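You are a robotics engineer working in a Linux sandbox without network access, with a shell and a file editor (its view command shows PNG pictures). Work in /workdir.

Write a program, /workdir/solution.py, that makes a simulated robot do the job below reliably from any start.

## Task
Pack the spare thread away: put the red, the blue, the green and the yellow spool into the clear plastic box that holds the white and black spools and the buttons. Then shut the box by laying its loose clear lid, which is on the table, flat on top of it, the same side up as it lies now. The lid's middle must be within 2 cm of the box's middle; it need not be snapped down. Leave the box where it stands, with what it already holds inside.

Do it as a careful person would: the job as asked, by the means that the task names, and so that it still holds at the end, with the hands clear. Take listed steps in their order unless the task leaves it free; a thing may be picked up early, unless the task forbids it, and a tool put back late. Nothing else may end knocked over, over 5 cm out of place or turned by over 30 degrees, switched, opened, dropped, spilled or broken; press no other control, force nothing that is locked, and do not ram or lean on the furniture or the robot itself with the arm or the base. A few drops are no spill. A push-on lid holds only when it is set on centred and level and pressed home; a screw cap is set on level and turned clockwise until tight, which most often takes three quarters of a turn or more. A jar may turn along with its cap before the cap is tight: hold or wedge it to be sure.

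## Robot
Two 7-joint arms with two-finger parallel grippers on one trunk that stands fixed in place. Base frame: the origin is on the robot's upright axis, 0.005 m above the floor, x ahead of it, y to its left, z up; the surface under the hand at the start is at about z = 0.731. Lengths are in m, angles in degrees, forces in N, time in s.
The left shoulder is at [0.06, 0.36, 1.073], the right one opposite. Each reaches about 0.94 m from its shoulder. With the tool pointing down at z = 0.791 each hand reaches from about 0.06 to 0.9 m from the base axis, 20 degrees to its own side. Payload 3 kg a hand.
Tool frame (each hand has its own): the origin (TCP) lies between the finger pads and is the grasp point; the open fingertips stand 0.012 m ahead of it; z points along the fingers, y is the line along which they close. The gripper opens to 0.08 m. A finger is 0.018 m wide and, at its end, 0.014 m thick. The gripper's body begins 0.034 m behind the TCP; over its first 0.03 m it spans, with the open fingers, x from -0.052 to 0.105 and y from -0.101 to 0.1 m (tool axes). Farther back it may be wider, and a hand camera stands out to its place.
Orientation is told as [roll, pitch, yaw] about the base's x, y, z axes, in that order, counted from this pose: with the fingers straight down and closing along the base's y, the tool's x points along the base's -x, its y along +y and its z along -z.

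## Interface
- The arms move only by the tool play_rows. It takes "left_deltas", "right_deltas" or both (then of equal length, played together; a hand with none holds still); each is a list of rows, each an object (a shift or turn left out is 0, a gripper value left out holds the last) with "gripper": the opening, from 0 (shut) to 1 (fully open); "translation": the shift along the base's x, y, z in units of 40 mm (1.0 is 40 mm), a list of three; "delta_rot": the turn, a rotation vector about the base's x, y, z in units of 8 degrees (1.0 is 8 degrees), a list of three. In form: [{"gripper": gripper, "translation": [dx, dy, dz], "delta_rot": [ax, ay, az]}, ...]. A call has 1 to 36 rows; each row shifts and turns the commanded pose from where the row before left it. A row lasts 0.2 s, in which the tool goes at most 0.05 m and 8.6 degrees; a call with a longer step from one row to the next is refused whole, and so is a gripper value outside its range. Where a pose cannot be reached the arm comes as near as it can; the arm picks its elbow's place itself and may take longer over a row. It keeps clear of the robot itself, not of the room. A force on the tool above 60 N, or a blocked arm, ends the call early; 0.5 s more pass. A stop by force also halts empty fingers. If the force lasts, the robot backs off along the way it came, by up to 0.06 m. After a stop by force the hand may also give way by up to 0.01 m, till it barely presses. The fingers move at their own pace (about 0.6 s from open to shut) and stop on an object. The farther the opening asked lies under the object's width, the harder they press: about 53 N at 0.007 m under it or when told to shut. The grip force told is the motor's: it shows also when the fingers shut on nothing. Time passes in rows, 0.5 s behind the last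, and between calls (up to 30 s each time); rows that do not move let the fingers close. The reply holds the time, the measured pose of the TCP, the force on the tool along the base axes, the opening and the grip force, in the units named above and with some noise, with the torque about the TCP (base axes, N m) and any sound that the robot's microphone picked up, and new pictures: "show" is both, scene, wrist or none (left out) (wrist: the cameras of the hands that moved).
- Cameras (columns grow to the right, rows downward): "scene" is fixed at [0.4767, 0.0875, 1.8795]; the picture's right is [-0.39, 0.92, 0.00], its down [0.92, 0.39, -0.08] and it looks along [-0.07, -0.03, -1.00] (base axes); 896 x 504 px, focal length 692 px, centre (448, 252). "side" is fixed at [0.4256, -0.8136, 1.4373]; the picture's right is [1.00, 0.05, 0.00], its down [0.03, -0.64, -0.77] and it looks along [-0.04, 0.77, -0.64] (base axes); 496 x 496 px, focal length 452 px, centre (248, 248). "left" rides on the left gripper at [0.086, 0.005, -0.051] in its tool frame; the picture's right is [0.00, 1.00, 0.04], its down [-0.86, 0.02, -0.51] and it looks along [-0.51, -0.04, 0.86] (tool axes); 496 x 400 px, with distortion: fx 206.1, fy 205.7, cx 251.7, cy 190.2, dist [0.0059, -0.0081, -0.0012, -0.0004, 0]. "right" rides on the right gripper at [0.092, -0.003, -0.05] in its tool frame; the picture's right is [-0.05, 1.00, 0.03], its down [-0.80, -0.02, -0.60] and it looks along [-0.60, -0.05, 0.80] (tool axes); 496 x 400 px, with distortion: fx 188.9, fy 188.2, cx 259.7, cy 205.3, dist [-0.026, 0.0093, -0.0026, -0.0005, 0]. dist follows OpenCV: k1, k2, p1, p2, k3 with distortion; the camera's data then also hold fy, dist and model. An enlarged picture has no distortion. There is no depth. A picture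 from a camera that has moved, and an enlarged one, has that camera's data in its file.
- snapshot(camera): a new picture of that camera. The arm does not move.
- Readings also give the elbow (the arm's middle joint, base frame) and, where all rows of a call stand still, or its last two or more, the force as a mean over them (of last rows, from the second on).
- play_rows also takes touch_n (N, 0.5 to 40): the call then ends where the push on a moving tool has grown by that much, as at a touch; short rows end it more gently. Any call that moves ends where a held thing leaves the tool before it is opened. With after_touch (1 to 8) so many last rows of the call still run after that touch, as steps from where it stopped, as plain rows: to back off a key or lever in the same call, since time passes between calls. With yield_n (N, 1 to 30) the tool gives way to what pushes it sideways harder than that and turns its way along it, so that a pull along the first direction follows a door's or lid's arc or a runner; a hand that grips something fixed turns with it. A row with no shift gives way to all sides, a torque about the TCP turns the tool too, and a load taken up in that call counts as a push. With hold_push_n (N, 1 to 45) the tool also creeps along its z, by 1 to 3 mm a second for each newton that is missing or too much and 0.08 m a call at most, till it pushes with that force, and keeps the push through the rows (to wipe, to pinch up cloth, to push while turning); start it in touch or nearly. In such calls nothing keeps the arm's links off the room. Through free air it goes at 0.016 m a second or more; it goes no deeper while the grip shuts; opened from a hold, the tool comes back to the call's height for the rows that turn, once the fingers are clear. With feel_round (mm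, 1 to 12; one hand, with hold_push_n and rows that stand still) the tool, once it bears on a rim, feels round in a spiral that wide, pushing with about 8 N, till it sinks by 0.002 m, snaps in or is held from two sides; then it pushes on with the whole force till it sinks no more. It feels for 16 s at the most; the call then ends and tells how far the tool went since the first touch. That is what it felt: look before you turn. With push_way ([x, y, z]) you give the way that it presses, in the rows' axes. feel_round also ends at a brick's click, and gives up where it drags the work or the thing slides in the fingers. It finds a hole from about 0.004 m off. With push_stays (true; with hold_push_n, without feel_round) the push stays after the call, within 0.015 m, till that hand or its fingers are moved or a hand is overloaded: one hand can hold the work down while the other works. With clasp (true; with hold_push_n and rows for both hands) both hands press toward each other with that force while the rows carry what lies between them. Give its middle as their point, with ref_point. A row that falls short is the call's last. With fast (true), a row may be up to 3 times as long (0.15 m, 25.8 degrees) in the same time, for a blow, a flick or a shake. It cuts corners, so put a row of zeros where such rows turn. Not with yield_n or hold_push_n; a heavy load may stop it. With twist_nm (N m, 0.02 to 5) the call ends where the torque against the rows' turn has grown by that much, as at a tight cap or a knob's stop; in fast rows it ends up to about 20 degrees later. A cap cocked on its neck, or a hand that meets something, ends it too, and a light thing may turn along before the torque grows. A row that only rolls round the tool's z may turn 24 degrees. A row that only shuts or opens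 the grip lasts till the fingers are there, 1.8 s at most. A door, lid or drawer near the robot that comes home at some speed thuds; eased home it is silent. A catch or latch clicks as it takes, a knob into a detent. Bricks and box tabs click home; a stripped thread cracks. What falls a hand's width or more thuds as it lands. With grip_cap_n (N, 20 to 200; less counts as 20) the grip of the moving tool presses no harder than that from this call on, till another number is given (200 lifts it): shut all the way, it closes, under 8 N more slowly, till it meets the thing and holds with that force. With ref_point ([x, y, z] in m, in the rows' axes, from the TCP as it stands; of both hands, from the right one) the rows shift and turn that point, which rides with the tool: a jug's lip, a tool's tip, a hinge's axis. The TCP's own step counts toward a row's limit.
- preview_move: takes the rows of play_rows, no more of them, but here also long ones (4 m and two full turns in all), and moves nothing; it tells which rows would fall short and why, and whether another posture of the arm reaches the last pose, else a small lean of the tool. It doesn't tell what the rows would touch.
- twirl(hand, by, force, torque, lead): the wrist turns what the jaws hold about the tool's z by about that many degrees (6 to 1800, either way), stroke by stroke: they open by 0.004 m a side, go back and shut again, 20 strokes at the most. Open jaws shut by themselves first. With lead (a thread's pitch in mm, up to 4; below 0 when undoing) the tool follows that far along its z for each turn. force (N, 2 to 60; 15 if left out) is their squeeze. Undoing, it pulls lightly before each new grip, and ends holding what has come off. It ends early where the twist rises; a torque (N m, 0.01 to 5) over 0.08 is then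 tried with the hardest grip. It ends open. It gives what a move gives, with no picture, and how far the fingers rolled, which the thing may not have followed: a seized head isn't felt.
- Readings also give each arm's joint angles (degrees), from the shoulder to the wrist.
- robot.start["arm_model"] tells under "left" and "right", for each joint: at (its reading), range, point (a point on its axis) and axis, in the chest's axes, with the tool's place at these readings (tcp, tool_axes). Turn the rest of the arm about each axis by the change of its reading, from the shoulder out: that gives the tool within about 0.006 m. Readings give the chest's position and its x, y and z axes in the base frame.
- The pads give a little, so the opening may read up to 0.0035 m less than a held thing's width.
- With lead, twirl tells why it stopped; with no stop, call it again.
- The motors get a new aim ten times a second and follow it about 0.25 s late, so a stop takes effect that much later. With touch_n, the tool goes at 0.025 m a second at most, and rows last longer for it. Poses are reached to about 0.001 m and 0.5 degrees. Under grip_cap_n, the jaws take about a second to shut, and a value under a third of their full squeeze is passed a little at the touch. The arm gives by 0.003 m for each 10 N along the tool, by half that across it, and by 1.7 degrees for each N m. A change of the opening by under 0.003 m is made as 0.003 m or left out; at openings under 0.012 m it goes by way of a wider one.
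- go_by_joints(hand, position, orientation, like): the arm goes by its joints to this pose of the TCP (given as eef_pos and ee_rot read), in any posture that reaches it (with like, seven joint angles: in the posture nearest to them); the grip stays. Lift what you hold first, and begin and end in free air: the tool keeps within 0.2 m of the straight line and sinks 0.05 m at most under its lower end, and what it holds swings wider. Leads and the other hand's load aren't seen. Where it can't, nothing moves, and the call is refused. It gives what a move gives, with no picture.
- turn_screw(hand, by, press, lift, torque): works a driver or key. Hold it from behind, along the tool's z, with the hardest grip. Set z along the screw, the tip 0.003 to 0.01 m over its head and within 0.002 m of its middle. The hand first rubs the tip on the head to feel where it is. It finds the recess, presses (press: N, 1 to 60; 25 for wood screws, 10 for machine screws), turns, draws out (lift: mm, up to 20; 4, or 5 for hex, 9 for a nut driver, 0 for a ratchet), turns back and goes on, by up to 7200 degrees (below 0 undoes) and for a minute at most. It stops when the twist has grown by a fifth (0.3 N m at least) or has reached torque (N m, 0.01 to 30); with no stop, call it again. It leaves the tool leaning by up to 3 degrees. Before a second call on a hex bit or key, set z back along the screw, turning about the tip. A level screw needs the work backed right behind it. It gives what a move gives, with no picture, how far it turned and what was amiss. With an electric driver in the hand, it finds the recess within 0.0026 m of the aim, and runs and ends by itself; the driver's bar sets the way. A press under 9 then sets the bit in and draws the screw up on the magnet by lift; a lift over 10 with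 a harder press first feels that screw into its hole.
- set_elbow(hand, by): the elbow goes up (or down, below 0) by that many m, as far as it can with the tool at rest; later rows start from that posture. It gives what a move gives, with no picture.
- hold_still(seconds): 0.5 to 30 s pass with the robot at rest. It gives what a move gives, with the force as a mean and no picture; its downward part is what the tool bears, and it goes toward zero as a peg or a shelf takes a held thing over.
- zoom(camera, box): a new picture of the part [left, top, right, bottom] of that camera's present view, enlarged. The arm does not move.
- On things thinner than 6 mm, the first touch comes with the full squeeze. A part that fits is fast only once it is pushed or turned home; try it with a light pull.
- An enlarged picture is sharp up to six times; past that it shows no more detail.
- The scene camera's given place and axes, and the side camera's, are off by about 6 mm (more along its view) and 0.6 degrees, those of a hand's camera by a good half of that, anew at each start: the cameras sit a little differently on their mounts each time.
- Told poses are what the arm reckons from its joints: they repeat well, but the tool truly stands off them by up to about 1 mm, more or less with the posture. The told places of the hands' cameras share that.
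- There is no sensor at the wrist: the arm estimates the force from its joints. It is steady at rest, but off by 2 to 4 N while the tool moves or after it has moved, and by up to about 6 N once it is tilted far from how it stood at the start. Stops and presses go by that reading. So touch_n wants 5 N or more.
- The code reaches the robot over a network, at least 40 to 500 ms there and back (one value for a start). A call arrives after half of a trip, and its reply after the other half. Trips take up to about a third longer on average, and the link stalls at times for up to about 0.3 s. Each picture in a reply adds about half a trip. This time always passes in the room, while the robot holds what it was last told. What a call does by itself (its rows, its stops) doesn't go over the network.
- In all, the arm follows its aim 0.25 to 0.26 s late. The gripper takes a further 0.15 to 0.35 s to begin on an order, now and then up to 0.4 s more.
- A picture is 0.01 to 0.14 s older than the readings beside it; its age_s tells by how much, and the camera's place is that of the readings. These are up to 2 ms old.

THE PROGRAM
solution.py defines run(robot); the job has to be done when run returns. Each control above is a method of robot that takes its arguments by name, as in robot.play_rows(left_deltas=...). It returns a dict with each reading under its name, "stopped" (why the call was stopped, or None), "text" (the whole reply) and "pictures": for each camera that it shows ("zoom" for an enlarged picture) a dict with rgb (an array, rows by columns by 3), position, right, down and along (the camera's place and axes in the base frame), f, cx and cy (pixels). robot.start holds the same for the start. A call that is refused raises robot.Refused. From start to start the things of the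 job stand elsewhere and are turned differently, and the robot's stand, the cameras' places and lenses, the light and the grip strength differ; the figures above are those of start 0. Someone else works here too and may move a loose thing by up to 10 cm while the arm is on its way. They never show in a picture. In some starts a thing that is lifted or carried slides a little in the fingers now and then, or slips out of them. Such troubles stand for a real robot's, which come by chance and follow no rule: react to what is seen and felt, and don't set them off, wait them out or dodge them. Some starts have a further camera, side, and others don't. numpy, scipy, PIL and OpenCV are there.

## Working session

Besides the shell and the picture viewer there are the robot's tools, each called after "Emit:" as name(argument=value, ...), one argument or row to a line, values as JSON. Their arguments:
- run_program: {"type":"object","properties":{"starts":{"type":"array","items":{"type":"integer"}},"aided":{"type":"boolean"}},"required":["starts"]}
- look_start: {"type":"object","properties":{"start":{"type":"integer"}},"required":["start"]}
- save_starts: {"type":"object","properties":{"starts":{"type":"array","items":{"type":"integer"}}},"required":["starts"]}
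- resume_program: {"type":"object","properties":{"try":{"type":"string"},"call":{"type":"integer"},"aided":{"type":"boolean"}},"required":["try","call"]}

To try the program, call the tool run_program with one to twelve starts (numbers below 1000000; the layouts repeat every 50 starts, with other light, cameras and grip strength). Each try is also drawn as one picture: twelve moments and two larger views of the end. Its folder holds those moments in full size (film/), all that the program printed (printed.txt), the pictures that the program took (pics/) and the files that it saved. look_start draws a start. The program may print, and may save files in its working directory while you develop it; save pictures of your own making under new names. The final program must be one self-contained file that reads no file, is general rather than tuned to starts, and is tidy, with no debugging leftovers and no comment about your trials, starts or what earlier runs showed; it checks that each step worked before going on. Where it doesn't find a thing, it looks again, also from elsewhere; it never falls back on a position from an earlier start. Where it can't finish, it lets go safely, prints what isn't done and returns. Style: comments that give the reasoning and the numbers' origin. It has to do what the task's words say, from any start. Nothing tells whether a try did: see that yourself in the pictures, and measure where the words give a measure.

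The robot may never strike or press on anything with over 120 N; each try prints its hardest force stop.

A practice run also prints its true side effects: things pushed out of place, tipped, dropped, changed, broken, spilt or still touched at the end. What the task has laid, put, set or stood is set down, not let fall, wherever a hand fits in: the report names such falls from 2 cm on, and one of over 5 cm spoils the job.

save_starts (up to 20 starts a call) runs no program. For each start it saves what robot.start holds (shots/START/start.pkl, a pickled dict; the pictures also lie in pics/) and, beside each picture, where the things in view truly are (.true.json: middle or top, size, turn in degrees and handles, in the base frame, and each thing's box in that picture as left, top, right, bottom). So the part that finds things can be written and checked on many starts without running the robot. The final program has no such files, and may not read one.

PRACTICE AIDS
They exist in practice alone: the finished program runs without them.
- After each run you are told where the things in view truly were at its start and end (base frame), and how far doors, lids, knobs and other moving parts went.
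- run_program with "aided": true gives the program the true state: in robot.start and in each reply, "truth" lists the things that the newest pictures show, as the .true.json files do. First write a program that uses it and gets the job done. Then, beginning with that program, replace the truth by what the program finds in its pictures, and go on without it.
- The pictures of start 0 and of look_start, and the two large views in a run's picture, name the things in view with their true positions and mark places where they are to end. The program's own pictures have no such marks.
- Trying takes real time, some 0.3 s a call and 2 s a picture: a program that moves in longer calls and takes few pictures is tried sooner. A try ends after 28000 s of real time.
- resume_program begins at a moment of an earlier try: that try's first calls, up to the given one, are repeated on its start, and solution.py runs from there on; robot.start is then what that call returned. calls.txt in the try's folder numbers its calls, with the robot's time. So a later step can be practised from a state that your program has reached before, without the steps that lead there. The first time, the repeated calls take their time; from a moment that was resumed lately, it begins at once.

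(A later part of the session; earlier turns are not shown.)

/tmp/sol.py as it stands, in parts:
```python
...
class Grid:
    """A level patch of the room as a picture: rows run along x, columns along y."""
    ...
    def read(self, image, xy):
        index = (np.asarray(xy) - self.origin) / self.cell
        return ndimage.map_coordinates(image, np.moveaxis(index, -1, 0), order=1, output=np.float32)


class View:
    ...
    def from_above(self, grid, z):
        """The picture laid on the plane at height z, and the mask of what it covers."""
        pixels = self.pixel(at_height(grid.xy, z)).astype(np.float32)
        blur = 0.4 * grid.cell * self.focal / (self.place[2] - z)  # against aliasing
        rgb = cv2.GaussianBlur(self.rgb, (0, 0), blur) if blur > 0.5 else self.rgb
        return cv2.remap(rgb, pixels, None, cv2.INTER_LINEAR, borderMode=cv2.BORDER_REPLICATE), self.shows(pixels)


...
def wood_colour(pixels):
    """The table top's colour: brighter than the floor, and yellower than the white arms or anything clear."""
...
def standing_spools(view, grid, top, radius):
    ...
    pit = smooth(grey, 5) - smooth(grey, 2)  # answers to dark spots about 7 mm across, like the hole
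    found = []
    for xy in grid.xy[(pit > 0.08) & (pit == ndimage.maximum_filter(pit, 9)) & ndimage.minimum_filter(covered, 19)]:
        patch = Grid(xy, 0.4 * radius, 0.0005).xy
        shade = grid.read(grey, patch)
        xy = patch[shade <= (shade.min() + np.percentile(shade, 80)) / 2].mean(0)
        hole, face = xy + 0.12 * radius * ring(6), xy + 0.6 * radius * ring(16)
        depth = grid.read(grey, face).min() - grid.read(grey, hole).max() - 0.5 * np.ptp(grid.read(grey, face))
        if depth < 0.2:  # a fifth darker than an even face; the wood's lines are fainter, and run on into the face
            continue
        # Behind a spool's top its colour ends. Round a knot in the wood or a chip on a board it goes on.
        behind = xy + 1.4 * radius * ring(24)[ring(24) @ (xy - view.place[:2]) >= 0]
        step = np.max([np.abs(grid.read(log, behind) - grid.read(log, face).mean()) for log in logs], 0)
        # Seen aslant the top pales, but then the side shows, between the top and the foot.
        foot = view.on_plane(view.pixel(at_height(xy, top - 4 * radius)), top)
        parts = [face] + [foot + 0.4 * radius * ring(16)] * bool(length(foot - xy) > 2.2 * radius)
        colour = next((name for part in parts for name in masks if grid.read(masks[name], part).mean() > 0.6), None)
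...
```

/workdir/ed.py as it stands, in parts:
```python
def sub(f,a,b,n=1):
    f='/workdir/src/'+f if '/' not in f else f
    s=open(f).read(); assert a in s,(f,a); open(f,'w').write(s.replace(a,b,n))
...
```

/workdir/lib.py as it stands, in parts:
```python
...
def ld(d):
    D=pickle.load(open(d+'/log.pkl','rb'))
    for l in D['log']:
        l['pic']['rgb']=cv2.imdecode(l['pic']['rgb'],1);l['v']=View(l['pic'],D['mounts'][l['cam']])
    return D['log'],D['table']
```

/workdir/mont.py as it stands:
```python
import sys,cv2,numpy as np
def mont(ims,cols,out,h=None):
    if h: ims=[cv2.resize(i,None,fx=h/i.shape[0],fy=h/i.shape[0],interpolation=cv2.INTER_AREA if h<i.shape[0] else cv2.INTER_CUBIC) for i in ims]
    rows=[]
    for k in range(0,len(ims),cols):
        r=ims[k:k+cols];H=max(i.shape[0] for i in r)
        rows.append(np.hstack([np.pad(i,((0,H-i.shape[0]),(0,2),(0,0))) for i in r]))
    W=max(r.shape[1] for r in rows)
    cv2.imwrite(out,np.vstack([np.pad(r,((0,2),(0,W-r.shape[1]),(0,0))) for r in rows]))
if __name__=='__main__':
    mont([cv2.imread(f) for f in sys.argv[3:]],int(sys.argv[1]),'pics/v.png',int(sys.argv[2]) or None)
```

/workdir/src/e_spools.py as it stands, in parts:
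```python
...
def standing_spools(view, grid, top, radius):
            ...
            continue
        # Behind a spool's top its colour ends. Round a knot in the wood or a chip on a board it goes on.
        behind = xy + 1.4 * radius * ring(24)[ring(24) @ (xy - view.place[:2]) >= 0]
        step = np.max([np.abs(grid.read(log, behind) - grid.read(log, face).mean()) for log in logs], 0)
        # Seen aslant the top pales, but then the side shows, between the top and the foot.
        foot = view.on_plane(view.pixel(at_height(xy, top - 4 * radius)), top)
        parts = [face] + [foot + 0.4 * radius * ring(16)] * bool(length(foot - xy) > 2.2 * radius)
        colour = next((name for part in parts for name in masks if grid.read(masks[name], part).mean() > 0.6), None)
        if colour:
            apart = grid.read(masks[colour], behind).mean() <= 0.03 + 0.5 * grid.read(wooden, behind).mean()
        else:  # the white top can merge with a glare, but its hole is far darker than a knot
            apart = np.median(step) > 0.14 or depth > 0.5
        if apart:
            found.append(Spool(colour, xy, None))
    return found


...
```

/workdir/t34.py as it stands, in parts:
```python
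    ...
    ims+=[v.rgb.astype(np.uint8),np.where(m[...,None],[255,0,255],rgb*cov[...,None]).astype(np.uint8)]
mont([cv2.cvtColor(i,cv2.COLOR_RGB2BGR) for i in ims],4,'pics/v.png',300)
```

```bash
cd /workdir && cat src/d_clear.py; cat dev.py; cat t35.py; cat t31.py; cat lib.py; cat t14.py
```

```text
# ------------------------------------------------- the clear box and its lid

class Slab:
    """An upright rounded rectangle: the box or the lid. `yaw` is the direction of its long sides."""

    def __init__(self, shape, centre, yaw, size, foot):
        self.shape, self.centre, self.yaw, self.size, self.foot = shape, np.array(centre, float), yaw, size, foot
        self.half = size * np.array([0.5, 0.5 * shape.width])
        self.top = foot + size * shape.height

    def moved(self, centre, yaw=None, foot=None):
        return Slab(self.shape, centre, self.yaw if yaw is None else yaw, self.size,
                    self.foot if foot is None else foot)

    def is_at(self, other, within):
        """Whether the middles are that close, and the turn between the two moves no end farther either."""
        return max(length(self.centre - other.centre), abs(np.radians(self.yaw - other.yaw)) * self.half[0]) < within

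    def distance(self, xy):
        """From the outline; below 0 inside."""
        return rectangle_distance(xy, self.centre, self.yaw, self.half)

    def side(self, k, share, eye):
        """Points (`share` from -1 to 1) on the straight part of side k's silhouette as seen from `eye`,
        the outward normal, and whether that silhouette is the upper edge rather than the foot."""
        normal, along = turn2(self.yaw + 90 * k).T
        out, across = self.half[k % 2], self.half[1 - k % 2] - CORNER * self.size
        upper = (eye[:2] - self.centre) @ normal < out
        xy = self.centre + normal * out + np.outer(share * across, along)
        return at_height(xy, self.top - 0.001 if upper else self.foot + 0.001), at_height(normal, 0.0), upper


def veil(rgb):
    """Grows with each sheet of clear plastic: it adds more blue than red on wood, and more of both on dark things."""
    logs = np.log(rgb + 8)
    return logs[..., 2] - 0.6 * logs[..., 0]


def unveiling(view, grid, z, before=None):
    """In the plane at height z: the way in which the veil thins, or the veil that was added since a view `before`.
    A sheet's edge takes about 0.008 a millimetre away; steeper edges count no more."""
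    rgb, covered = view.from_above(grid, z)
    added = veil(smooth(rgb, 0.7)) - (veil(smooth(before.from_above(grid, z)[0], 0.7)) if before else 0)
    slope = -np.stack(np.gradient(added, grid.cell), -1)
    return slope * (covered / np.maximum(length(slope), 8))[..., None]


def paling(view, grid, z):
    """The same for a search among clutter, from the wood's tint alone. Also gives where wood shows, and the grey."""
    rgb, covered = view.from_above(grid, z)
    wood = wood_colour(rgb[covered] if covered.any() else rgb)
    wooden = is_wood(smooth(rgb, 0.7), wood, 0.2, 0.14) & covered
    slope = np.stack(np.gradient(np.log(np.clip(saturation(smooth(rgb, 1.2), wood), 0.2, 2))), -1)
    # The plastic takes 20 to 40 % of the tint away over about three cells.
    slope *= (ndimage.binary_erosion(wooden, iterations=2) / np.maximum(length(slope), 0.05))[..., None]
    return slope, wooden, rgb.mean(-1)


def outline_match(slope, cell, half, yaw):
    """For each place, the mean outward slope along the straight parts of a rectangle round it."""
    r = int(length(half) / cell) + 1
    kernel = np.zeros((2 * r + 1, 2 * r + 1, 2), np.float32)
    for k, count in enumerate((60, 90, 60, 90)):  # 300 points, shared out by the sides' lengths
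        normal, along = turn2(yaw + 90 * k).T
        points = half[k % 2] * normal + np.outer(np.linspace(-0.83, 0.83, count) * half[1 - k % 2], along)
        np.add.at(kernel, tuple(np.round(points / cell).astype(int).T + r), normal / 300)
    return sum(cv2.filter2D(np.float32(slope[..., i]), -1, kernel[..., i], borderType=cv2.BORDER_CONSTANT)
               for i in (0, 1))


def best_outlines(slope, grid, shape, sizes, yaws, foot):
    """(match from 0 to 1, slab) for the slabs whose outline the slopes follow, the best first."""
    best, choice = np.zeros(grid.xy.shape[:2]), np.zeros(grid.xy.shape)
    for yaw, size in product(yaws, sizes):
        match = outline_match(slope, grid.cell, Slab(shape, (0, 0), yaw, size, foot).half, yaw)
        choice[match > best] = yaw, size
        best = np.maximum(best, match)
    while best.max() > 0.2:
        peak = np.unravel_index(best.argmax(), best.shape)
        yield best[peak], Slab(shape, grid.xy[peak], *choice[peak], foot)
        best[length(grid.xy - grid.xy[peak]) < 0.1] = 0  # a nearer one would overlap this one


def clear_candidates(view, grid, shape, sizes, foot):
    """Where a wide view may show the box or the lid, as (slab, dark area inside it), the likeliest first.
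    Top and foot are matched together, which keeps the box's rim from being taken for its floor."""
    top = foot + shape.height * np.mean(sizes)
    slope, wooden, grey = paling(view, grid, top)
    slope = (slope + paling(view, grid, foot)[0]) / 2
    found = []
    for match, slab in islice(best_outlines(slope, grid, shape, sizes, range(0, 180, 4), foot), 5):
        inside = slab.distance(grid.xy) < -0.025
        dark = (grey[inside] < 0.55 * np.median(grey[inside])).sum() * grid.cell ** 2
        found.append((match * min(1, wooden[inside].mean() / 0.6), slab, dark))  # wood must show through
    return [entry[1:] for entry in sorted(found, key=itemgetter(0), reverse=True)]


def edge_near(view, points, normal):
    """The straight edge within 3.5 mm of a row of points: its ends, and its strength from 0 to 1.
    The box's walls may be paler or darker than the wood, so any colour step counts that is the same all along."""
    step = 0.0005
    offsets = np.arange(-15, 16) * step  # 8 more at either end for the filter
    pixels = view.pixel(points[:, None] + offsets[:, None] * normal).astype(np.float32)
    shown = view.shows(pixels).all(1)
    if shown.mean() < 0.3:
        return None, 0.0
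    strip = np.log(cv2.remap(view.rgb, pixels[shown], None, cv2.INTER_LINEAR) + 8) @ UNLIKE_GRAIN.T
    slope = ndimage.gaussian_filter(strip, (2, 1.6, 0), order=(0, 1, 0))
    slope = np.float32(slope / np.hypot(length(slope), 0.7)[..., None])  # a glint counts no more than a plain edge
    rows, columns = np.indices(slope.shape[:2], np.float32)
    tilt = np.linspace(-1, 1, len(rows), dtype=np.float32)[:, None]
    leans = np.arange(-4, 4.5, 0.5, dtype=np.float32)
    lines = length([cv2.remap(slope, columns + lean * tilt, rows, cv2.INTER_LINEAR).mean(0) for lean in leans])
    i, j = np.unravel_index(lines[:, 8:-8].argmax(), lines[:, 8:-8].shape)
    offset = offsets[j + 8] + step * (np.clip(vertex(*lines[i, j + 7:j + 10]), -1, 1) + leans[i] * np.array([-1, 1]))
    return points[shown][[0, -1]] + np.outer(offset, normal), float(lines[i, j + 8])


def fit_slab(slab, views):
    """Fit a slab that is known to about 3 mm to its edges in the views."""
    edges = []
    for view, k in product(views, range(4)):
        points, normal, upper = slab.side(k, np.linspace(-1, 1, 120), view.place)
        ends, strength = edge_near(view, points, normal)
        if strength > 0.2:
            # The box's foot is rounded, so its silhouette there is only a hint.
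            edges.append((view, k, view.pixel(ends), strength * (1 if upper or slab.shape is LID else 0.2)))

    def varied(mm):
        return Slab(slab.shape, slab.centre + mm[:2] / 1000, slab.yaw + mm[2] / 2, slab.size + mm[3] / 1000, slab.foot)

    def misses(mm):
        result = [0.01 * mm]  # what no edge tells stays as it was
        for view, k, pixels, weight in edges:
            (point,), normal, _ = varied(mm).side(k, np.zeros(1), view.place)
            result.append(1000 * weight * (view.on_plane(pixels, point[2]) - point[:2]) @ normal[:2])
        return np.concatenate(result)

    return varied(least_squares(misses, np.zeros(4), loss="soft_l1", f_scale=0.4).x)


def clear_thing_near(guess, views, sizes):
    """The box or the lid, measured in close views from above that were aimed at a guess, or None.
    The search goes by the level sheet, the box's floor or the lid's top, which is paler than the wood in any light."""
    grid = Grid(guess.centre, 0.16, 0.0015)
    slope = np.mean([unveiling(view, grid, guess.foot if guess.shape is BOX else guess.top) for view in views], 0)
    found = best_outlines(slope, grid, guess.shape, sizes, guess.yaw + np.arange(-9, 10, 1.5), guess.foot)
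    match, slab = next(found, (0, None))
    return fit_slab(slab, views) if match > 0.72 else None  # about three sides of the four


def lid_around(guess, views, before=(None, None)):
    """The lid within about 0.1 m of a guess, turned any way, or None. Given the same views from `before`
    it came there, only what has changed counts, so that the box's rim can't be taken for it."""
    grid = Grid(guess.centre, 0.2, 0.002)
    level = guess.top - 0.003  # seen aslant, the outline is partly that of the skirt's lower edge
    slope = np.mean([unveiling(view, grid, level, earlier) for view, earlier in zip(views, before)], 0)
    found = best_outlines(slope, grid, LID, [guess.size], guess.yaw + np.arange(-90, 90, 2), guess.foot)
    match, lid = next(found, (0, None))
    return lid if match > 0.55 else None  # over half the outline: fingers or the box may hide the rest



# ======================= development only
import pickle as _pk, time as _tm, traceback as _tb, sys as _sys
_run=run
_LOG=[];_T={}
def _r(v,n=3): return np.round(np.asarray(v,float),n).tolist()
class _Spy:
    def __init__(s,r):
        s.r=r;s.start=r.start;s.Refused=r.Refused;s.out=open('log.txt','w');s.clock=0;s.n=0;s.truth=r.start.get('truth',[]);s.last={}
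    def p(s,*a): print(f'{s.n}|{s.clock}',*a,file=s.out,flush=True)
    def __getattr__(s,name):
        def f(**k):
            s.n+=1
            rep=getattr(s.r,name)(**k);s.clock=rep.get('clock',s.clock)
            if rep.get('stopped'): s.p('STOP',name,rep['stopped'][:100])
            for l in rep['text'].split('\n'):
                if 'reach' in l or 'sound' in l or 'heard' in l: s.p('TEXT',l[:200])
            if name=='zoom':
                fr=_sys._getframe(2);tag=fr.f_code.co_name
                while tag in('overhead_views','lookouts','<listcomp>','box_views'): fr=fr.f_back;tag=fr.f_code.co_name
                s.truth=rep.get('truth',[])
                pic=dict(rep['pictures']['zoom']);pic['rgb']=cv2.imencode('.png',pic['rgb'])[1]
                _LOG.append(dict(cam=k['camera'],tag=tag,pic=pic,truth=s.truth,n=s.n))
            return rep
        return f
def run(robot):
    spy=_Spy(robot);G=globals();J={}
    def tru(n): return [t for t in spy.truth if t['name']==n]
    def serr(s):
        if s is None: return None
        t=tru('clear sewing box' if s.shape is BOX else 'sewing box lid')
        if not t: return _r([*s.centre,s.yaw,s.size],4)
        t=t[0];return 'err',_r(np.r_[(s.centre-t['centre'][:2])*1000,(s.yaw-t['yaw']+90)%180-90,(s.size-t['size'][0])*1000],1)
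    def sp(S):
        T=np.array([t['centre'][:2] for t in tru('thread spool')]).reshape(-1,2)
        return ' '.join(f"{(s.colour or '-')[0]}{'' if s.axis is None else 'L%d'%s.axis}({s.xy[0]:.3f},{s.xy[1]:.3f})"+(f"e{length(T-s.xy).min()*1000:.0f}" if len(T) else '') for s in S)
    def wrap(o,n,fn):
        f=G[n] if o is None else getattr(o,n)
        def g(*a,**k):
            r=f(*a,**k);spy.p(f'[{len(_LOG)-1}]',n,*fn(r,*a));return r
        if o is None: G[n]=g
        else: setattr(o,n,g)
    def hs(a,h): return h[0],_r(a.pose(h).place,4),a.state[h+'_force'],a.gap(h)
    wrap(Job,'__init__',lambda r,j,_:[J.update(j=j)])
    wrap(None,'rough_table_height',lambda r,*a:[_r(r)])
    wrap(None,'calibrate',lambda r,*a:[_r(r[0],4),r[1]])
    wrap(Job,'find_lid',lambda r,*a:[serr(r)])
    wrap(Job,'inspect_box',lambda r,j,g:[r,serr(j.room.box),sp(j.room.inside),_r(j.room.spool_height or 0,4),[t['size'][2] for t in tru('thread spool')][:1],len(j.room.litter),[t['foot_top_z'] for t in tru('clear sewing box')]])
    wrap(Job,'note_spools',lambda r,*a:[sp(r)])
    wrap(Room,'best_grip',lambda r,m,s:[sp([s]),r[0],_r(r[1].place),round(yaw_of(r[1])),_r(r[1].axes[2,2],2),'clear',_r(m.clearance(r[1],r[2]+.022,[o for o in m.outside if o.colour!=s.colour])),_r(posture(r[0],r[1]),2)])
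    def spotinfo(r,m,h,g,rad,op):
        P=finger_points(op);xy=(P@r.axes.T+r.place)[:,:2]
        return [_r(r.place),round(yaw_of(r)),'own,wall,fing,litter',_r([min([m.from_spool(s,r.place[:2]) for s in m.inside])-rad,-m.box.distance(xy).max(),min([m.from_spool(s,xy[P[:,2]>-.01]).min() for s in m.inside]),length(m.litter-r.place[:2]).min(initial=1)-rad])]
    wrap(Room,'best_spot',spotinfo)
    wrap(Room,'best_push',lambda r,m,l:[_r(m.clasp_fault(l)),r and (r[0],_r(r[1].place),_r(r[2].place-r[1].place),_r(r[1].axes[2,2],2),_r(m.fault(r[0],r[1])))])
    wrap(Room,'lid_path',lambda r,m,l:[_r(l.centre),_r(r[4].centre),_r(r[-1].centre),round(r[-1].yaw-l.yaw),_r(max(strain(h,p) for at in r for h,p in clasp_poses(at,0).items())),'fault',_r(m.clasp_fault(l))])
    wrap(Arms,'feel',lambda r,a,h,g,*_:[h[0],_r((a.pose(h).place-g.place)*1000,1),a.state[h+'_force'],a.gap(h)])
    wrap(Job,'box_in_place',lambda r,*a:[r])
    wrap(Job,'squeeze',lambda r,j,l,i:[_r(r,1),*[_r(j.arms.force(h)-i[h],0) for h in HANDS]])
    wrap(None,'lid_around',lambda r,b,*a:[serr(r),r and _r([*(r.centre-b.centre)*1000,r.yaw-b.yaw],1)])
    _bo=best_outlines
    def bo(*a):
        r=list(islice(_bo(*a),5));spy.p('outlines',[round(float(m),2) for m,_ in r[:3]],r and serr(r[0][1]));return iter(r)
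    G['best_outlines']=bo
    #HOOK
    t0=_tm.process_time()
    try: _run(spy)
    except Exception: print(_tb.format_exc()[-350:])
    finally:
        spy.p('END cpu',round(_tm.process_time()-t0))
        _pk.dump(dict(log=_LOG,mounts=J['j'].arms.mounts,table=J['j'].room.table),open('log.pkl','wb'))
from lib import *
import lib
s=open('/tmp/sol.py').read().replace("        if apart:\n","        if colour and VERB: print('   ',colour,xy.round(3),apart,'own',grid.read(masks[colour], behind).round(0).astype(int),'step',step.round(1),'wood',grid.read(wooden, behind).mean().round(2))\n        if apart:\n")
G={'VERB':1};exec(s,G)
L,z=ld('runs/029_start36');h=.0518
for i in (19,20): G['standing_spools'](L[i]['v'],Grid([.297,.31],.03,.001),z+h,h/4)
for d,ii,c,h in (('016_start25',(27,32,39),(.67,.44),.05),('016_start26',(17,),(.76,.26),.05),('017_start69',(17,24,36,48,53),(.69,.45),.046)):
    d=glob.glob('runs/01[4-7]_'+d[4:])[0];L,z=ld(d)
    from t14 import room
    h=room(int(d.split('start')[1])%50)[0].box.size*SPOOL_HEIGHT
    for i in ii:
        v=L[i]['v'];cc=v.on_plane(np.array(v.rgb.shape[1::-1])/2,z);print(d,i,L[i]['cam'])
        G['standing_spools'](v,Grid(cc,.25 if L[i]['cam']=='scene' else .15,.001),z+h,h/4)
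from lib import *
from t14 import room
from multiprocessing import Pool
cv2.setNumThreads(1)
O={};exec(''.join(open(f).read() for f in sorted(glob.glob('/workdir/src_bak2/*.py'))),O)
def f(d):
    L,z=ld(d);m,lid=room(int(d.split('start')[1])%50);h=m.box.size*SPOOL_HEIGHT;r=''
    for i,l in enumerate(L):
        if l['tag'] not in('reach_for','next_spool','inspect_box'):continue
        v=l['v'];c=v.on_plane(np.array(v.rgb.shape[1::-1])/2,z);g=Grid(c,.25 if l['cam']=='scene' else .15,.001)
        old=O['standing_spools'](v,g,z+h,h/4);new=spools_in(v,g,z,h)
        for s in old:
            if s.colour and not [n for n in near(s,new,.005) if n.axis is None]: r+=f' lost{i}{s.colour[0]}{s.xy.round(2)}'
        for s in new:
            if s.axis is not None: r+=f' L{i}{s.colour[0]}{s.xy.round(2)}'
    return r and d[9:]+r
print('\n'.join(filter(None,Pool(2).map(f,sorted(glob.glob('runs/01[4-7]*'))))))
n=0
for k,(d,i,cam,v,z,h,s) in enumerate(pickle.load(open('/tmp/false.pkl','rb'))):
    if near(Spool(*s),spools_in(v,Grid(v.on_plane(np.array(v.rgb.shape[1::-1])/2,z),.3,.001),z,h),.03): print('false',k,end='; ')
for k,(d,i,cam,tag,v,z,t) in enumerate(pickle.load(open('/tmp/lying.pkl','rb'))):
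    v.rgb=v.rgb.astype(np.float32)
    if tag!='box_in_place' and not [s for s in spools_in(v,Grid(t['centre'],.13,.001),t['foot_top_z'][0],t['size'][2]) if s.axis is not None and length(s.xy-t['centre'][:2])<.008]: print('missed',k,end='; ')
import glob,pickle,time,sys
src=''.join(open(f).read() for f in sorted(glob.glob('/workdir/src/*.py')))
open('/tmp/sol.py','w').write(src)
exec(compile(src,'/tmp/sol.py','exec'))
from mont import mont
np.set_printoptions(precision=4,suppress=True,linewidth=170)
def load(d):
    L=pickle.load(open(d+'/log.pkl','rb'))
    mounts={c:np.zeros(6) for c in('scene','left','right')}
    for l in L:
        p=l['pic']
        if 'dist' in p:
            K=np.array([[p['f'],0,p['cx']-.5],[0,p['fy'],p['cy']-.5],[0,0,1]]);K2=K.copy();K2[1,1]=p['f']
            p['rgb']=cv2.undistort(p['rgb'],K,np.array(p['dist']),None,K2)
        l['v']=View(p,mounts[l['cam']])
    return L,mounts
def tr(l,n): return [t for t in l['truth'] if t['name']==n]
def loadcal(d):
    L,m=load(d)
    z,q=rough_table_height(L[0]['v'],L[6]['v'],[.48,.3])
    pairs=[(l['v'],s['v'],[.48,.3 if l['cam']=='left' else -.33]) for l in L if l['tag']=='survey' for s in (L[2:4] if l['cam']=='left' else L[1:3])]
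    z,n=calibrate(pairs,m,z)
    return L,z
def err(s,t): return np.r_[(s.centre-t['centre'][:2])*1000,(s.yaw-t['yaw']+90)%180-90,(s.size-t['size'][0])*1000].round(1)
def draw(v,slabs):
    im=np.ascontiguousarray(v.rgb[...,::-1].astype(np.uint8))
    for s,c in zip(slabs,((0,0,255),(255,0,0),(0,255,0))):
        for k in range(4):
            for p in v.pixel(s.side(k,np.linspace(-1,1,9),v.place)[0]):
                if np.abs(p).max()<5000: cv2.circle(im,tuple(np.round(p).astype(int)),1,c,-1)
    return im
def drawsp(v,S,z,h,im=None):
    im=np.ascontiguousarray(v.rgb[...,::-1].astype(np.uint8)) if im is None else im
    for s in S:
        p=v.pixel(at_height(s.xy,z+(h if s.axis is None else h/4)))
        cv2.putText(im,(s.colour or 'n')[0]+('' if s.axis is None else 'L'),(int(p[0])+8,int(p[1])),0,.6,(255,255,0),2);cv2.circle(im,(int(p[0]),int(p[1])),2,(255,255,0),-1)
    return im
def ld(d):
    D=pickle.load(open(d+'/log.pkl','rb'))
    for l in D['log']:
        l['pic']['rgb']=cv2.imdecode(l['pic']['rgb'],1);l['v']=View(l['pic'],D['mounts'][l['cam']])
    return D['log'],D['table']
from lib import *
import json
def room(s):
    T=json.load(open(f'shots/{s}/pics/000_scene.true.json'));T=T if isinstance(T,list) else T['things']
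    for c in('left','right','side'):
        try: U=json.load(open(f'shots/{s}/pics/000_{c}.true.json'));T+=U if isinstance(U,list) else U['things']
        except Exception: pass
    b=[t for t in T if t['name']=='clear sewing box'][0];l=[t for t in T if t['name']=='sewing box lid'][0]
    m=Room([]);m.table=b['foot_top_z'][0];m.box=Slab(BOX,b['centre'][:2],b['yaw'],b['size'][0],m.table);m.spool_height=.05
    return m,Slab(LID,l['centre'][:2],l['yaw']%180,l['size'][0]-.003,m.table)
if __name__=='__main__':
  m,lid=room(6);print(m.table,lid.centre,lid.yaw,lid.half,m.box.centre,m.box.yaw)
  for k in range(4):
    for hand in HANDS:
        print(k,hand,*[f"lean {lean}: {m.clearance(p,OPEN):.3f} {posture(hand,p)[0]:.3f} {posture(hand,p)[1]:.0f} f{m.fault(hand,p):.3f};" for lean in(2,-20,-35,-50) for p in[edge_pose(lid,k,.016,lean)]])
```

```bash
cd /workdir && cat > t36.py <<'E'
from lib import *
s=open('/tmp/sol.py').read().replace("        if depth < 0.2:","        if VERB: print('  cand',xy.round(4),'pit',grid.read(pit,xy[None]).round(3),'depth',round(depth,3),'face',grid.read(grey,face).min().round(2),np.ptp(grid.read(grey,face)).round(2),'hole',grid.read(grey,hole).round(2))\n        if depth < 0.2:").replace("        if apart:\n","        print('   ->',colour,apart)\n        if apart:\n")
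G={'VERB':1};exec(s,G)
L,z=ld('runs/029_start36');h=.0518
ims=[]
for i in range(17,len(L)):
    if L[i]['tag']!='reach_for' or i>26: continue
    print(i,L[i]['cam'],L[i]['tag'])
    S=G['standing_spools'](L[i]['v'],Grid([.297,.31],.13,.001),z+h,h/4);print(S)
    rgb,c=L[i]['v'].from_above(Grid([.297,.31],.13,.001),z+h);print(wood_colour(rgb[c]))
    ims.append(L[i]['v'].rgb[...,::-1].astype(np.uint8))
    ims.append(cv2.resize(L[i]['v'].from_above(Grid([.297,.31],.03,.001),z+h)[0][...,::-1].astype(np.uint8),None,fx=6,fy=6))
cv2.imwrite('pics/v.png',np.hstack([cv2.resize(a,(360,360)) for a in ims[:4]]))
E
python t36.py | cut -c1-200 | head -60; grep -n "" runs/029_start36/log.txt | sed -n 1,30p | cut -c1-220
```

```text
19 right reach_for
  cand [0.2234 0.2968] pit [0.192] depth -0.847 face 3.38 1.45 hole [3.48 3.47 3.47 3.47 3.5  3.49]
  cand [0.2416 0.3021] pit [0.091] depth -0.412 face 2.83 0.6 hole [2.93 2.92 2.9  2.91 2.92 2.94]
  cand [0.2415 0.313 ] pit [0.114] depth -0.224 face 2.83 0.45 hole [2.81 2.8  2.8  2.8  2.81 2.82]
  cand [0.2424 0.2781] pit [0.076] depth -0.369 face 3.07 0.6 hole [3.12 3.13 3.11 3.12 3.13 3.12]
  cand [0.2424 0.2881] pit [0.07] depth -0.394 face 3.0 0.61 hole [3.09 3.06 3.05 3.05 3.08 3.09]
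  cand [0.2505 0.321 ] pit [0.116] depth -0.63 face 2.84 1.07 hole [2.92 2.92 2.93 2.91 2.92 2.93]
  cand [0.2515 0.277 ] pit [0.112] depth -0.379 face 3.05 0.66 hole [3.07 3.08 3.08 3.1  3.09 3.07]
  cand [0.2515 0.285 ] pit [0.113] depth -0.428 face 3.0 0.7 hole [3.03 3.04 3.05 3.07 3.08 3.04]
  cand [0.2515 0.293 ] pit [0.113] depth -0.38 face 2.97 0.65 hole [2.99 2.97 2.97 3.01 3.03 3.01]
  cand [0.2809 0.2614] pit [0.082] depth -0.064 face 3.42 0.21 hole [3.37 3.35 3.37 3.38 3.36 3.37]
  cand [0.2798 0.3163] pit [0.168] depth -0.853 face 3.51 1.46 hole [3.62 3.63 3.63 3.63 3.62 3.61]
  cand [0.2822 0.2388] pit [0.248] depth -0.37 face 2.97 0.67 hole [2.78 2.94 2.98 2.8  2.99 3.  ]
  cand [0.2808 0.3024] pit [0.231] depth -0.826 face 3.37 1.54 hole [3.39 3.4  3.42 3.43 3.43 3.39]
  cand [0.2812 0.3314] pit [0.224] depth -0.419 face 3.11 0.66 hole [3.05 3.2  3.18 2.99 3.16 3.2 ]
  cand [0.2886 0.3419] pit [0.177] depth -0.872 face 3.46 1.38 hole [3.62 3.64 3.63 3.6  3.61 3.61]
  cand [0.2892 0.3325] pit [0.291] depth -1.317 face 3.13 1.77 hole [3.43 3.56 3.53 3.34 3.37 3.42]
  cand [0.2925 0.2856] pit [0.176] depth -0.712 face 3.55 1.15 hole [3.68 3.68 3.66 3.66 3.67 3.69]
  cand [0.2946 0.2589] pit [0.211] depth -0.901 face 3.55 1.49 hole [3.64 3.64 3.67 3.69 3.7  3.68]
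  cand [0.2945 0.2679] pit [0.249] depth -0.915 face 3.46 1.55 hole [3.56 3.55 3.58 3.58 3.6  3.6 ]
  cand [0.298  0.3101] pit [0.471] depth 0.783 face 4.9 0.05 hole [3.87 3.93 4.08 4.09 3.93 3.8 ]
   -> red True
  cand [0.3412 0.3225] pit [0.092] depth -0.528 face 4.2 0.58 hole [4.38 4.42 4.43 4.44 4.44 4.4 ]
  cand [0.3428 0.3728] pit [0.081] depth -0.864 face 3.92 0.76 hole [4.32 4.37 4.4  4.39 4.36 4.32]
  cand [0.3519 0.3673] pit [0.311] depth -0.16 face 4.03 0.61 hole [3.89 3.73 3.76 3.83 3.71 3.77]
  cand [0.3535 0.3196] pit [0.23] depth -0.052 face 4.11 0.43 hole [3.95 3.86 3.84 3.9  3.86 3.91]
  cand [0.3611 0.3315] pit [0.204] depth -0.467 face 4.14 0.71 hole [4.26 4.24 4.17 4.16 4.19 4.23]
[Spool(colour='red', xy=array([0.298 , 0.3101]), axis=None)]
[131.5607 123.4455  82.5341]
20 right reach_for
  cand [0.2663 0.2766] pit [0.137] depth -0.404 face 2.69 0.66 hole [2.75 2.73 2.72 2.71 2.74 2.76]
  cand [0.2665 0.291 ] pit [0.12] depth -0.35 face 2.69 0.6 hole [2.73 2.74 2.72 2.72 2.72 2.71]
  cand [0.2735 0.282 ] pit [0.203] depth -0.664 face 2.69 1.27 hole [2.69 2.68 2.69 2.71 2.72 2.71]
  cand [0.2751 0.3119] pit [0.171] depth -0.765 face 2.94 1.21 hole [3.1  3.1  3.09 3.06 3.04 3.06]
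  cand [0.2872 0.2947] pit [0.286] depth -1.042 face 3.36 1.55 hole [3.48 3.58 3.63 3.56 3.44 3.42]
  cand [0.2947 0.329 ] pit [0.25] depth -0.512 face 3.75 0.99 hole [3.76 3.77 3.75 3.71 3.7  3.72]
  cand [0.2973 0.3108] pit [0.327] depth 0.498 face 4.82 0.12 hole [4.12 4.2  4.26 4.26 4.22 4.13]
   -> red False
  cand [0.2986 0.2689] pit [0.258] depth -0.741 face 3.48 1.51 hole [3.43 3.43 3.45 3.46 3.44 3.43]
  cand [0.2985 0.2758] pit [0.26] depth -0.853 face 3.43 1.47 hole [3.48 3.51 3.55 3.54 3.51 3.5 ]
  cand [0.2998 0.2531] pit [0.294] depth -0.832 face 3.46 1.58 hole [3.41 3.43 3.46 3.5  3.47 3.42]
  cand [0.3111 0.3192] pit [0.189] depth -0.185 face 4.38 0.54 hole [4.3  4.29 4.27 4.27 4.27 4.26]
  cand [0.322  0.3506] pit [0.271] depth -1.253 face 3.43 1.44 hole [3.96 3.97 3.86 3.76 3.83 3.94]
  cand [0.3277 0.3529] pit [0.186] depth -0.992 face 3.67 1.33 hole [3.97 3.99 4.   3.99 3.97 3.97]
  cand [0.3408 0.3068] pit [0.101] depth -0.931 face 3.93 0.84 hole [4.34 4.4  4.43 4.44 4.44 4.38]
  cand [0.3481 0.3439] pit [0.318] depth -0.049 face 4.2 0.56 hole [3.97 3.82 3.8  3.89 3.83 3.85]
  cand [0.3498 0.3049] pit [0.25] depth -0.277 face 4.06 0.61 hole [4.03 3.91 3.86 3.94 3.86 3.98]
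[]
[132.2397 123.2621  82.6848]
26 right reach_for
  cand [0.3111 0.3219] pit [0.403] depth -0.63 face 3.62 1.2 hole [3.57 3.57 3.6  3.62 3.65 3.58]
  cand [0.3292 0.3046] pit [0.093] depth -0.108 face 4.48 0.21 hole [4.43 4.44 4.42 4.47 4.48 4.44]
  cand [0.3669 0.3252] pit [0.182] depth -0.208 face 4.3 0.46 hole [4.24 4.23 4.16 4.27 4.28 4.18]
  cand [0.3699 0.3738] pit [0.226] depth -0.036 face 4.11 0.4 hole [3.95 3.91 3.85 3.93 3.9  3.8 ]
  cand [0.3742 0.3423] pit [0.449] depth 0.745 face 4.73 0.06 hole [3.73 3.82 3.95 3.96 3.83 3.66]
   -> blue True
[Spool(colour='blue', xy=array([0.3742, 0.3423]), axis=None)]
[120.3778 113.0375  75.2169]
1:0|0 [-1] __init__ None
2:6|10.5 [1] rough_table_height [0.808, 0.702]
3:9|14.8 [2] rough_table_height [0.819, 0.65]
4:40|57.9 [13] calibrate 0.7994 [99, 44, 104, 5, 82, 70, 106, 69, 18, 87, 12, 81, 19, 99, 20, 64]
5:41|57.9 outlines [0.75, 0.51, 0.39] ('err', [-4.0, -1.0, 2.0, 7.0])
6:47|73.0 outlines [0.96, 0.39, 0.34] ('err', [-1.0, 0.5, 0.5, -5.0])
7:47|73.0 [16] inspect_box True ('err', [-0.3, 0.4, 0.5, -0.2]) -(0.443,0.066)e0 -(0.466,-0.002)e0 0.0518 [0.053] 1119 [[0.799, 0.879]]
8:49|79.1 [17] note_spools r(0.298,0.310)e1 b(0.374,0.342)e1 y(0.375,0.410)e0 g(0.435,0.467)e1
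9:50|79.1 [18] note_spools 
10:50|79.1 [18] best_grip r(0.298,0.310)e1 right [0.298, 0.31, 0.844] 115 -1.0 clear 0.027 [0.62, -44.52]
11:56|90.0 [19] note_spools r(0.298,0.310)e1
12:59|93.2 [20] note_spools 
13:62|98.7 outlines [0.75, 0.51, 0.4] ('err', [-4.0, -1.0, 2.0, 7.0])
14:68|110.5 outlines [0.96, 0.36, 0.34] ('err', [-1.0, 0.5, 0.5, -1.0])
15:68|110.5 [23] inspect_box True ('err', [-0.5, 0.5, 0.5, -0.3]) -(0.443,0.066)e1 -(0.466,-0.002)e0 0.0518 [0.053] 1078 [[0.799, 0.879]]
16:70|117.8 [24] note_spools r(0.298,0.310)e1 b(0.374,0.342)e1 y(0.375,0.410)e0 g(0.435,0.467)e1
17:71|117.8 [25] note_spools 
18:71|117.8 [25] best_grip b(0.374,0.342)e1 right [0.374, 0.342, 0.844] 110 -1.0 clear 0.027 [0.68, -44.09]
19:77|127.9 [26] note_spools b(0.374,0.342)e1
20:80|130.6 [27] note_spools b(0.374,0.343)e2
21:82|139.3 [27] feel r [-0.2, 0.2, -0.9] [0.6, 0.6, -0.6] 0.0481
22:84|141.8 [27] best_spot [0.499, 0.064, 0.848] 40 own,wall,fing,litter [0.031, 0.022, 0.019, 0.028]
23:88|147.9 [28] box_in_place True
24:90|157.6 STOP play_rows stopped in row 23 (right hand): the force on the tool changed by as much as was asked; the commanded
25:90|157.6 [28] feel r [0.3, -0.3, 2.8] [0.3, 0.7, -0.5] 0.0248
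26:100|173.6 outlines [0.96, 0.4, 0.33] ('err', [-0.5, -0.5, 0.5, -5.0])
27:100|173.6 [30] inspect_box True ('err', [-0.4, -0.4, 0.4, -0.3]) -(0.443,0.067)e0 -(0.466,-0.002)e0 b(0.499,0.063)e0 0.0518 [0.053] 1412 [[0.799, 0.879]]
28:100|173.6 [30] best_grip y(0.375,0.410)e0 left [0.375, 0.41, 0.844] -35 -1.0 clear 0.025 [0.23, -44.07]
29:106|183.1 [31] note_spools y(0.374,0.410)e1
30:109|185.7 [32] note_spools y(0.375,0.409)e1
```

View /workdir/pics/v.png

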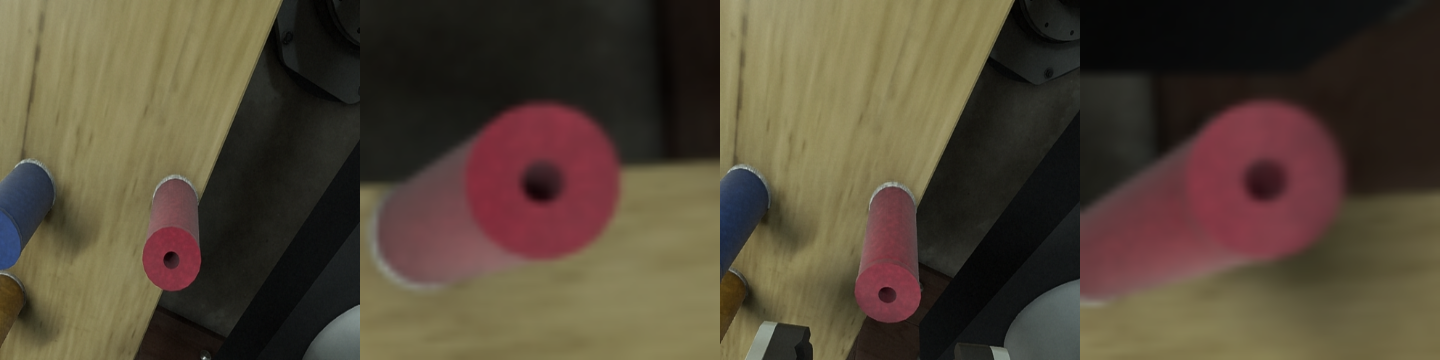

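```bash
cd /workdir && cat ed.py && python - <<'E'
from ed import *
sub('src/e_spools.py','''        if colour:
            apart = grid.read(masks[colour], behind).mean() <= 0.03 + 0.5 * grid.read(wooden, behind).mean()
''','''        if colour:  # what has its hue but is much darker, such as brown furniture beyond the table, isn't the same thing
            goes_on = grid.read(masks[colour], behind) * (step < 0.5)
            apart = goes_on.mean() <= 0.03 + 0.5 * grid.read(wooden, behind).mean()
''')
E
python t36.py | grep -v cand | cut -c1-200; cp -r src /tmp/src_new; ls /tmp/*.pkl; time python t31.py > /tmp/t31_new.txt; cat /tmp/t31_new.txt
```

```text
def sub(f,a,b,n=1):
    f='/workdir/src/'+f if '/' not in f else f
    s=open(f).read(); assert a in s,(f,a); open(f,'w').write(s.replace(a,b,n))
def between(f,a,b,new):
    f='/workdir/src/'+f if '/' not in f else f
    s=open(f).read();i=s.index(a);j=s.index(b,i) if b else len(s);open(f,'w').write(s[:i]+new+s[j:])
19 right reach_for
   -> red True
[Spool(colour='red', xy=array([0.298 , 0.3101]), axis=None)]
[131.5607 123.4455  82.5341]
20 right reach_for
   -> red True
[Spool(colour='red', xy=array([0.2973, 0.3108]), axis=None)]
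[132.2397 123.2621  82.6848]
26 right reach_for
   -> blue True
[Spool(colour='blue', xy=array([0.3742, 0.3423]), axis=None)]
[120.3778 113.0375  75.2169]
/tmp/boxviews.pkl
/tmp/false.pkl
/tmp/lying.pkl
/tmp/steps.pkl
start25 lost27b[0.67 0.44] L30y[0.4  0.45] lost32b[0.67 0.44] lost39b[0.67 0.44]
start26 lost17b[0.76 0.26]
start65 L51b[0.49 0.08] L52b[0.49 0.08]
start69 lost17b[0.7  0.44] lost24b[0.7  0.44] lost36b[0.7  0.44] L36b[0.5  0.29] lost48b[0.66 0.46] lost53b[0.7  0.44] L53b[0.5  0.29] L55b[0.5  0.29] L56b[0.5  0.29] L58b[0.41 0.1 ] L59b[0.41 0.1 ]
false 8; missed 52; 
real	1m52.944s
user	2m27.413s
sys	0m6.482s
```

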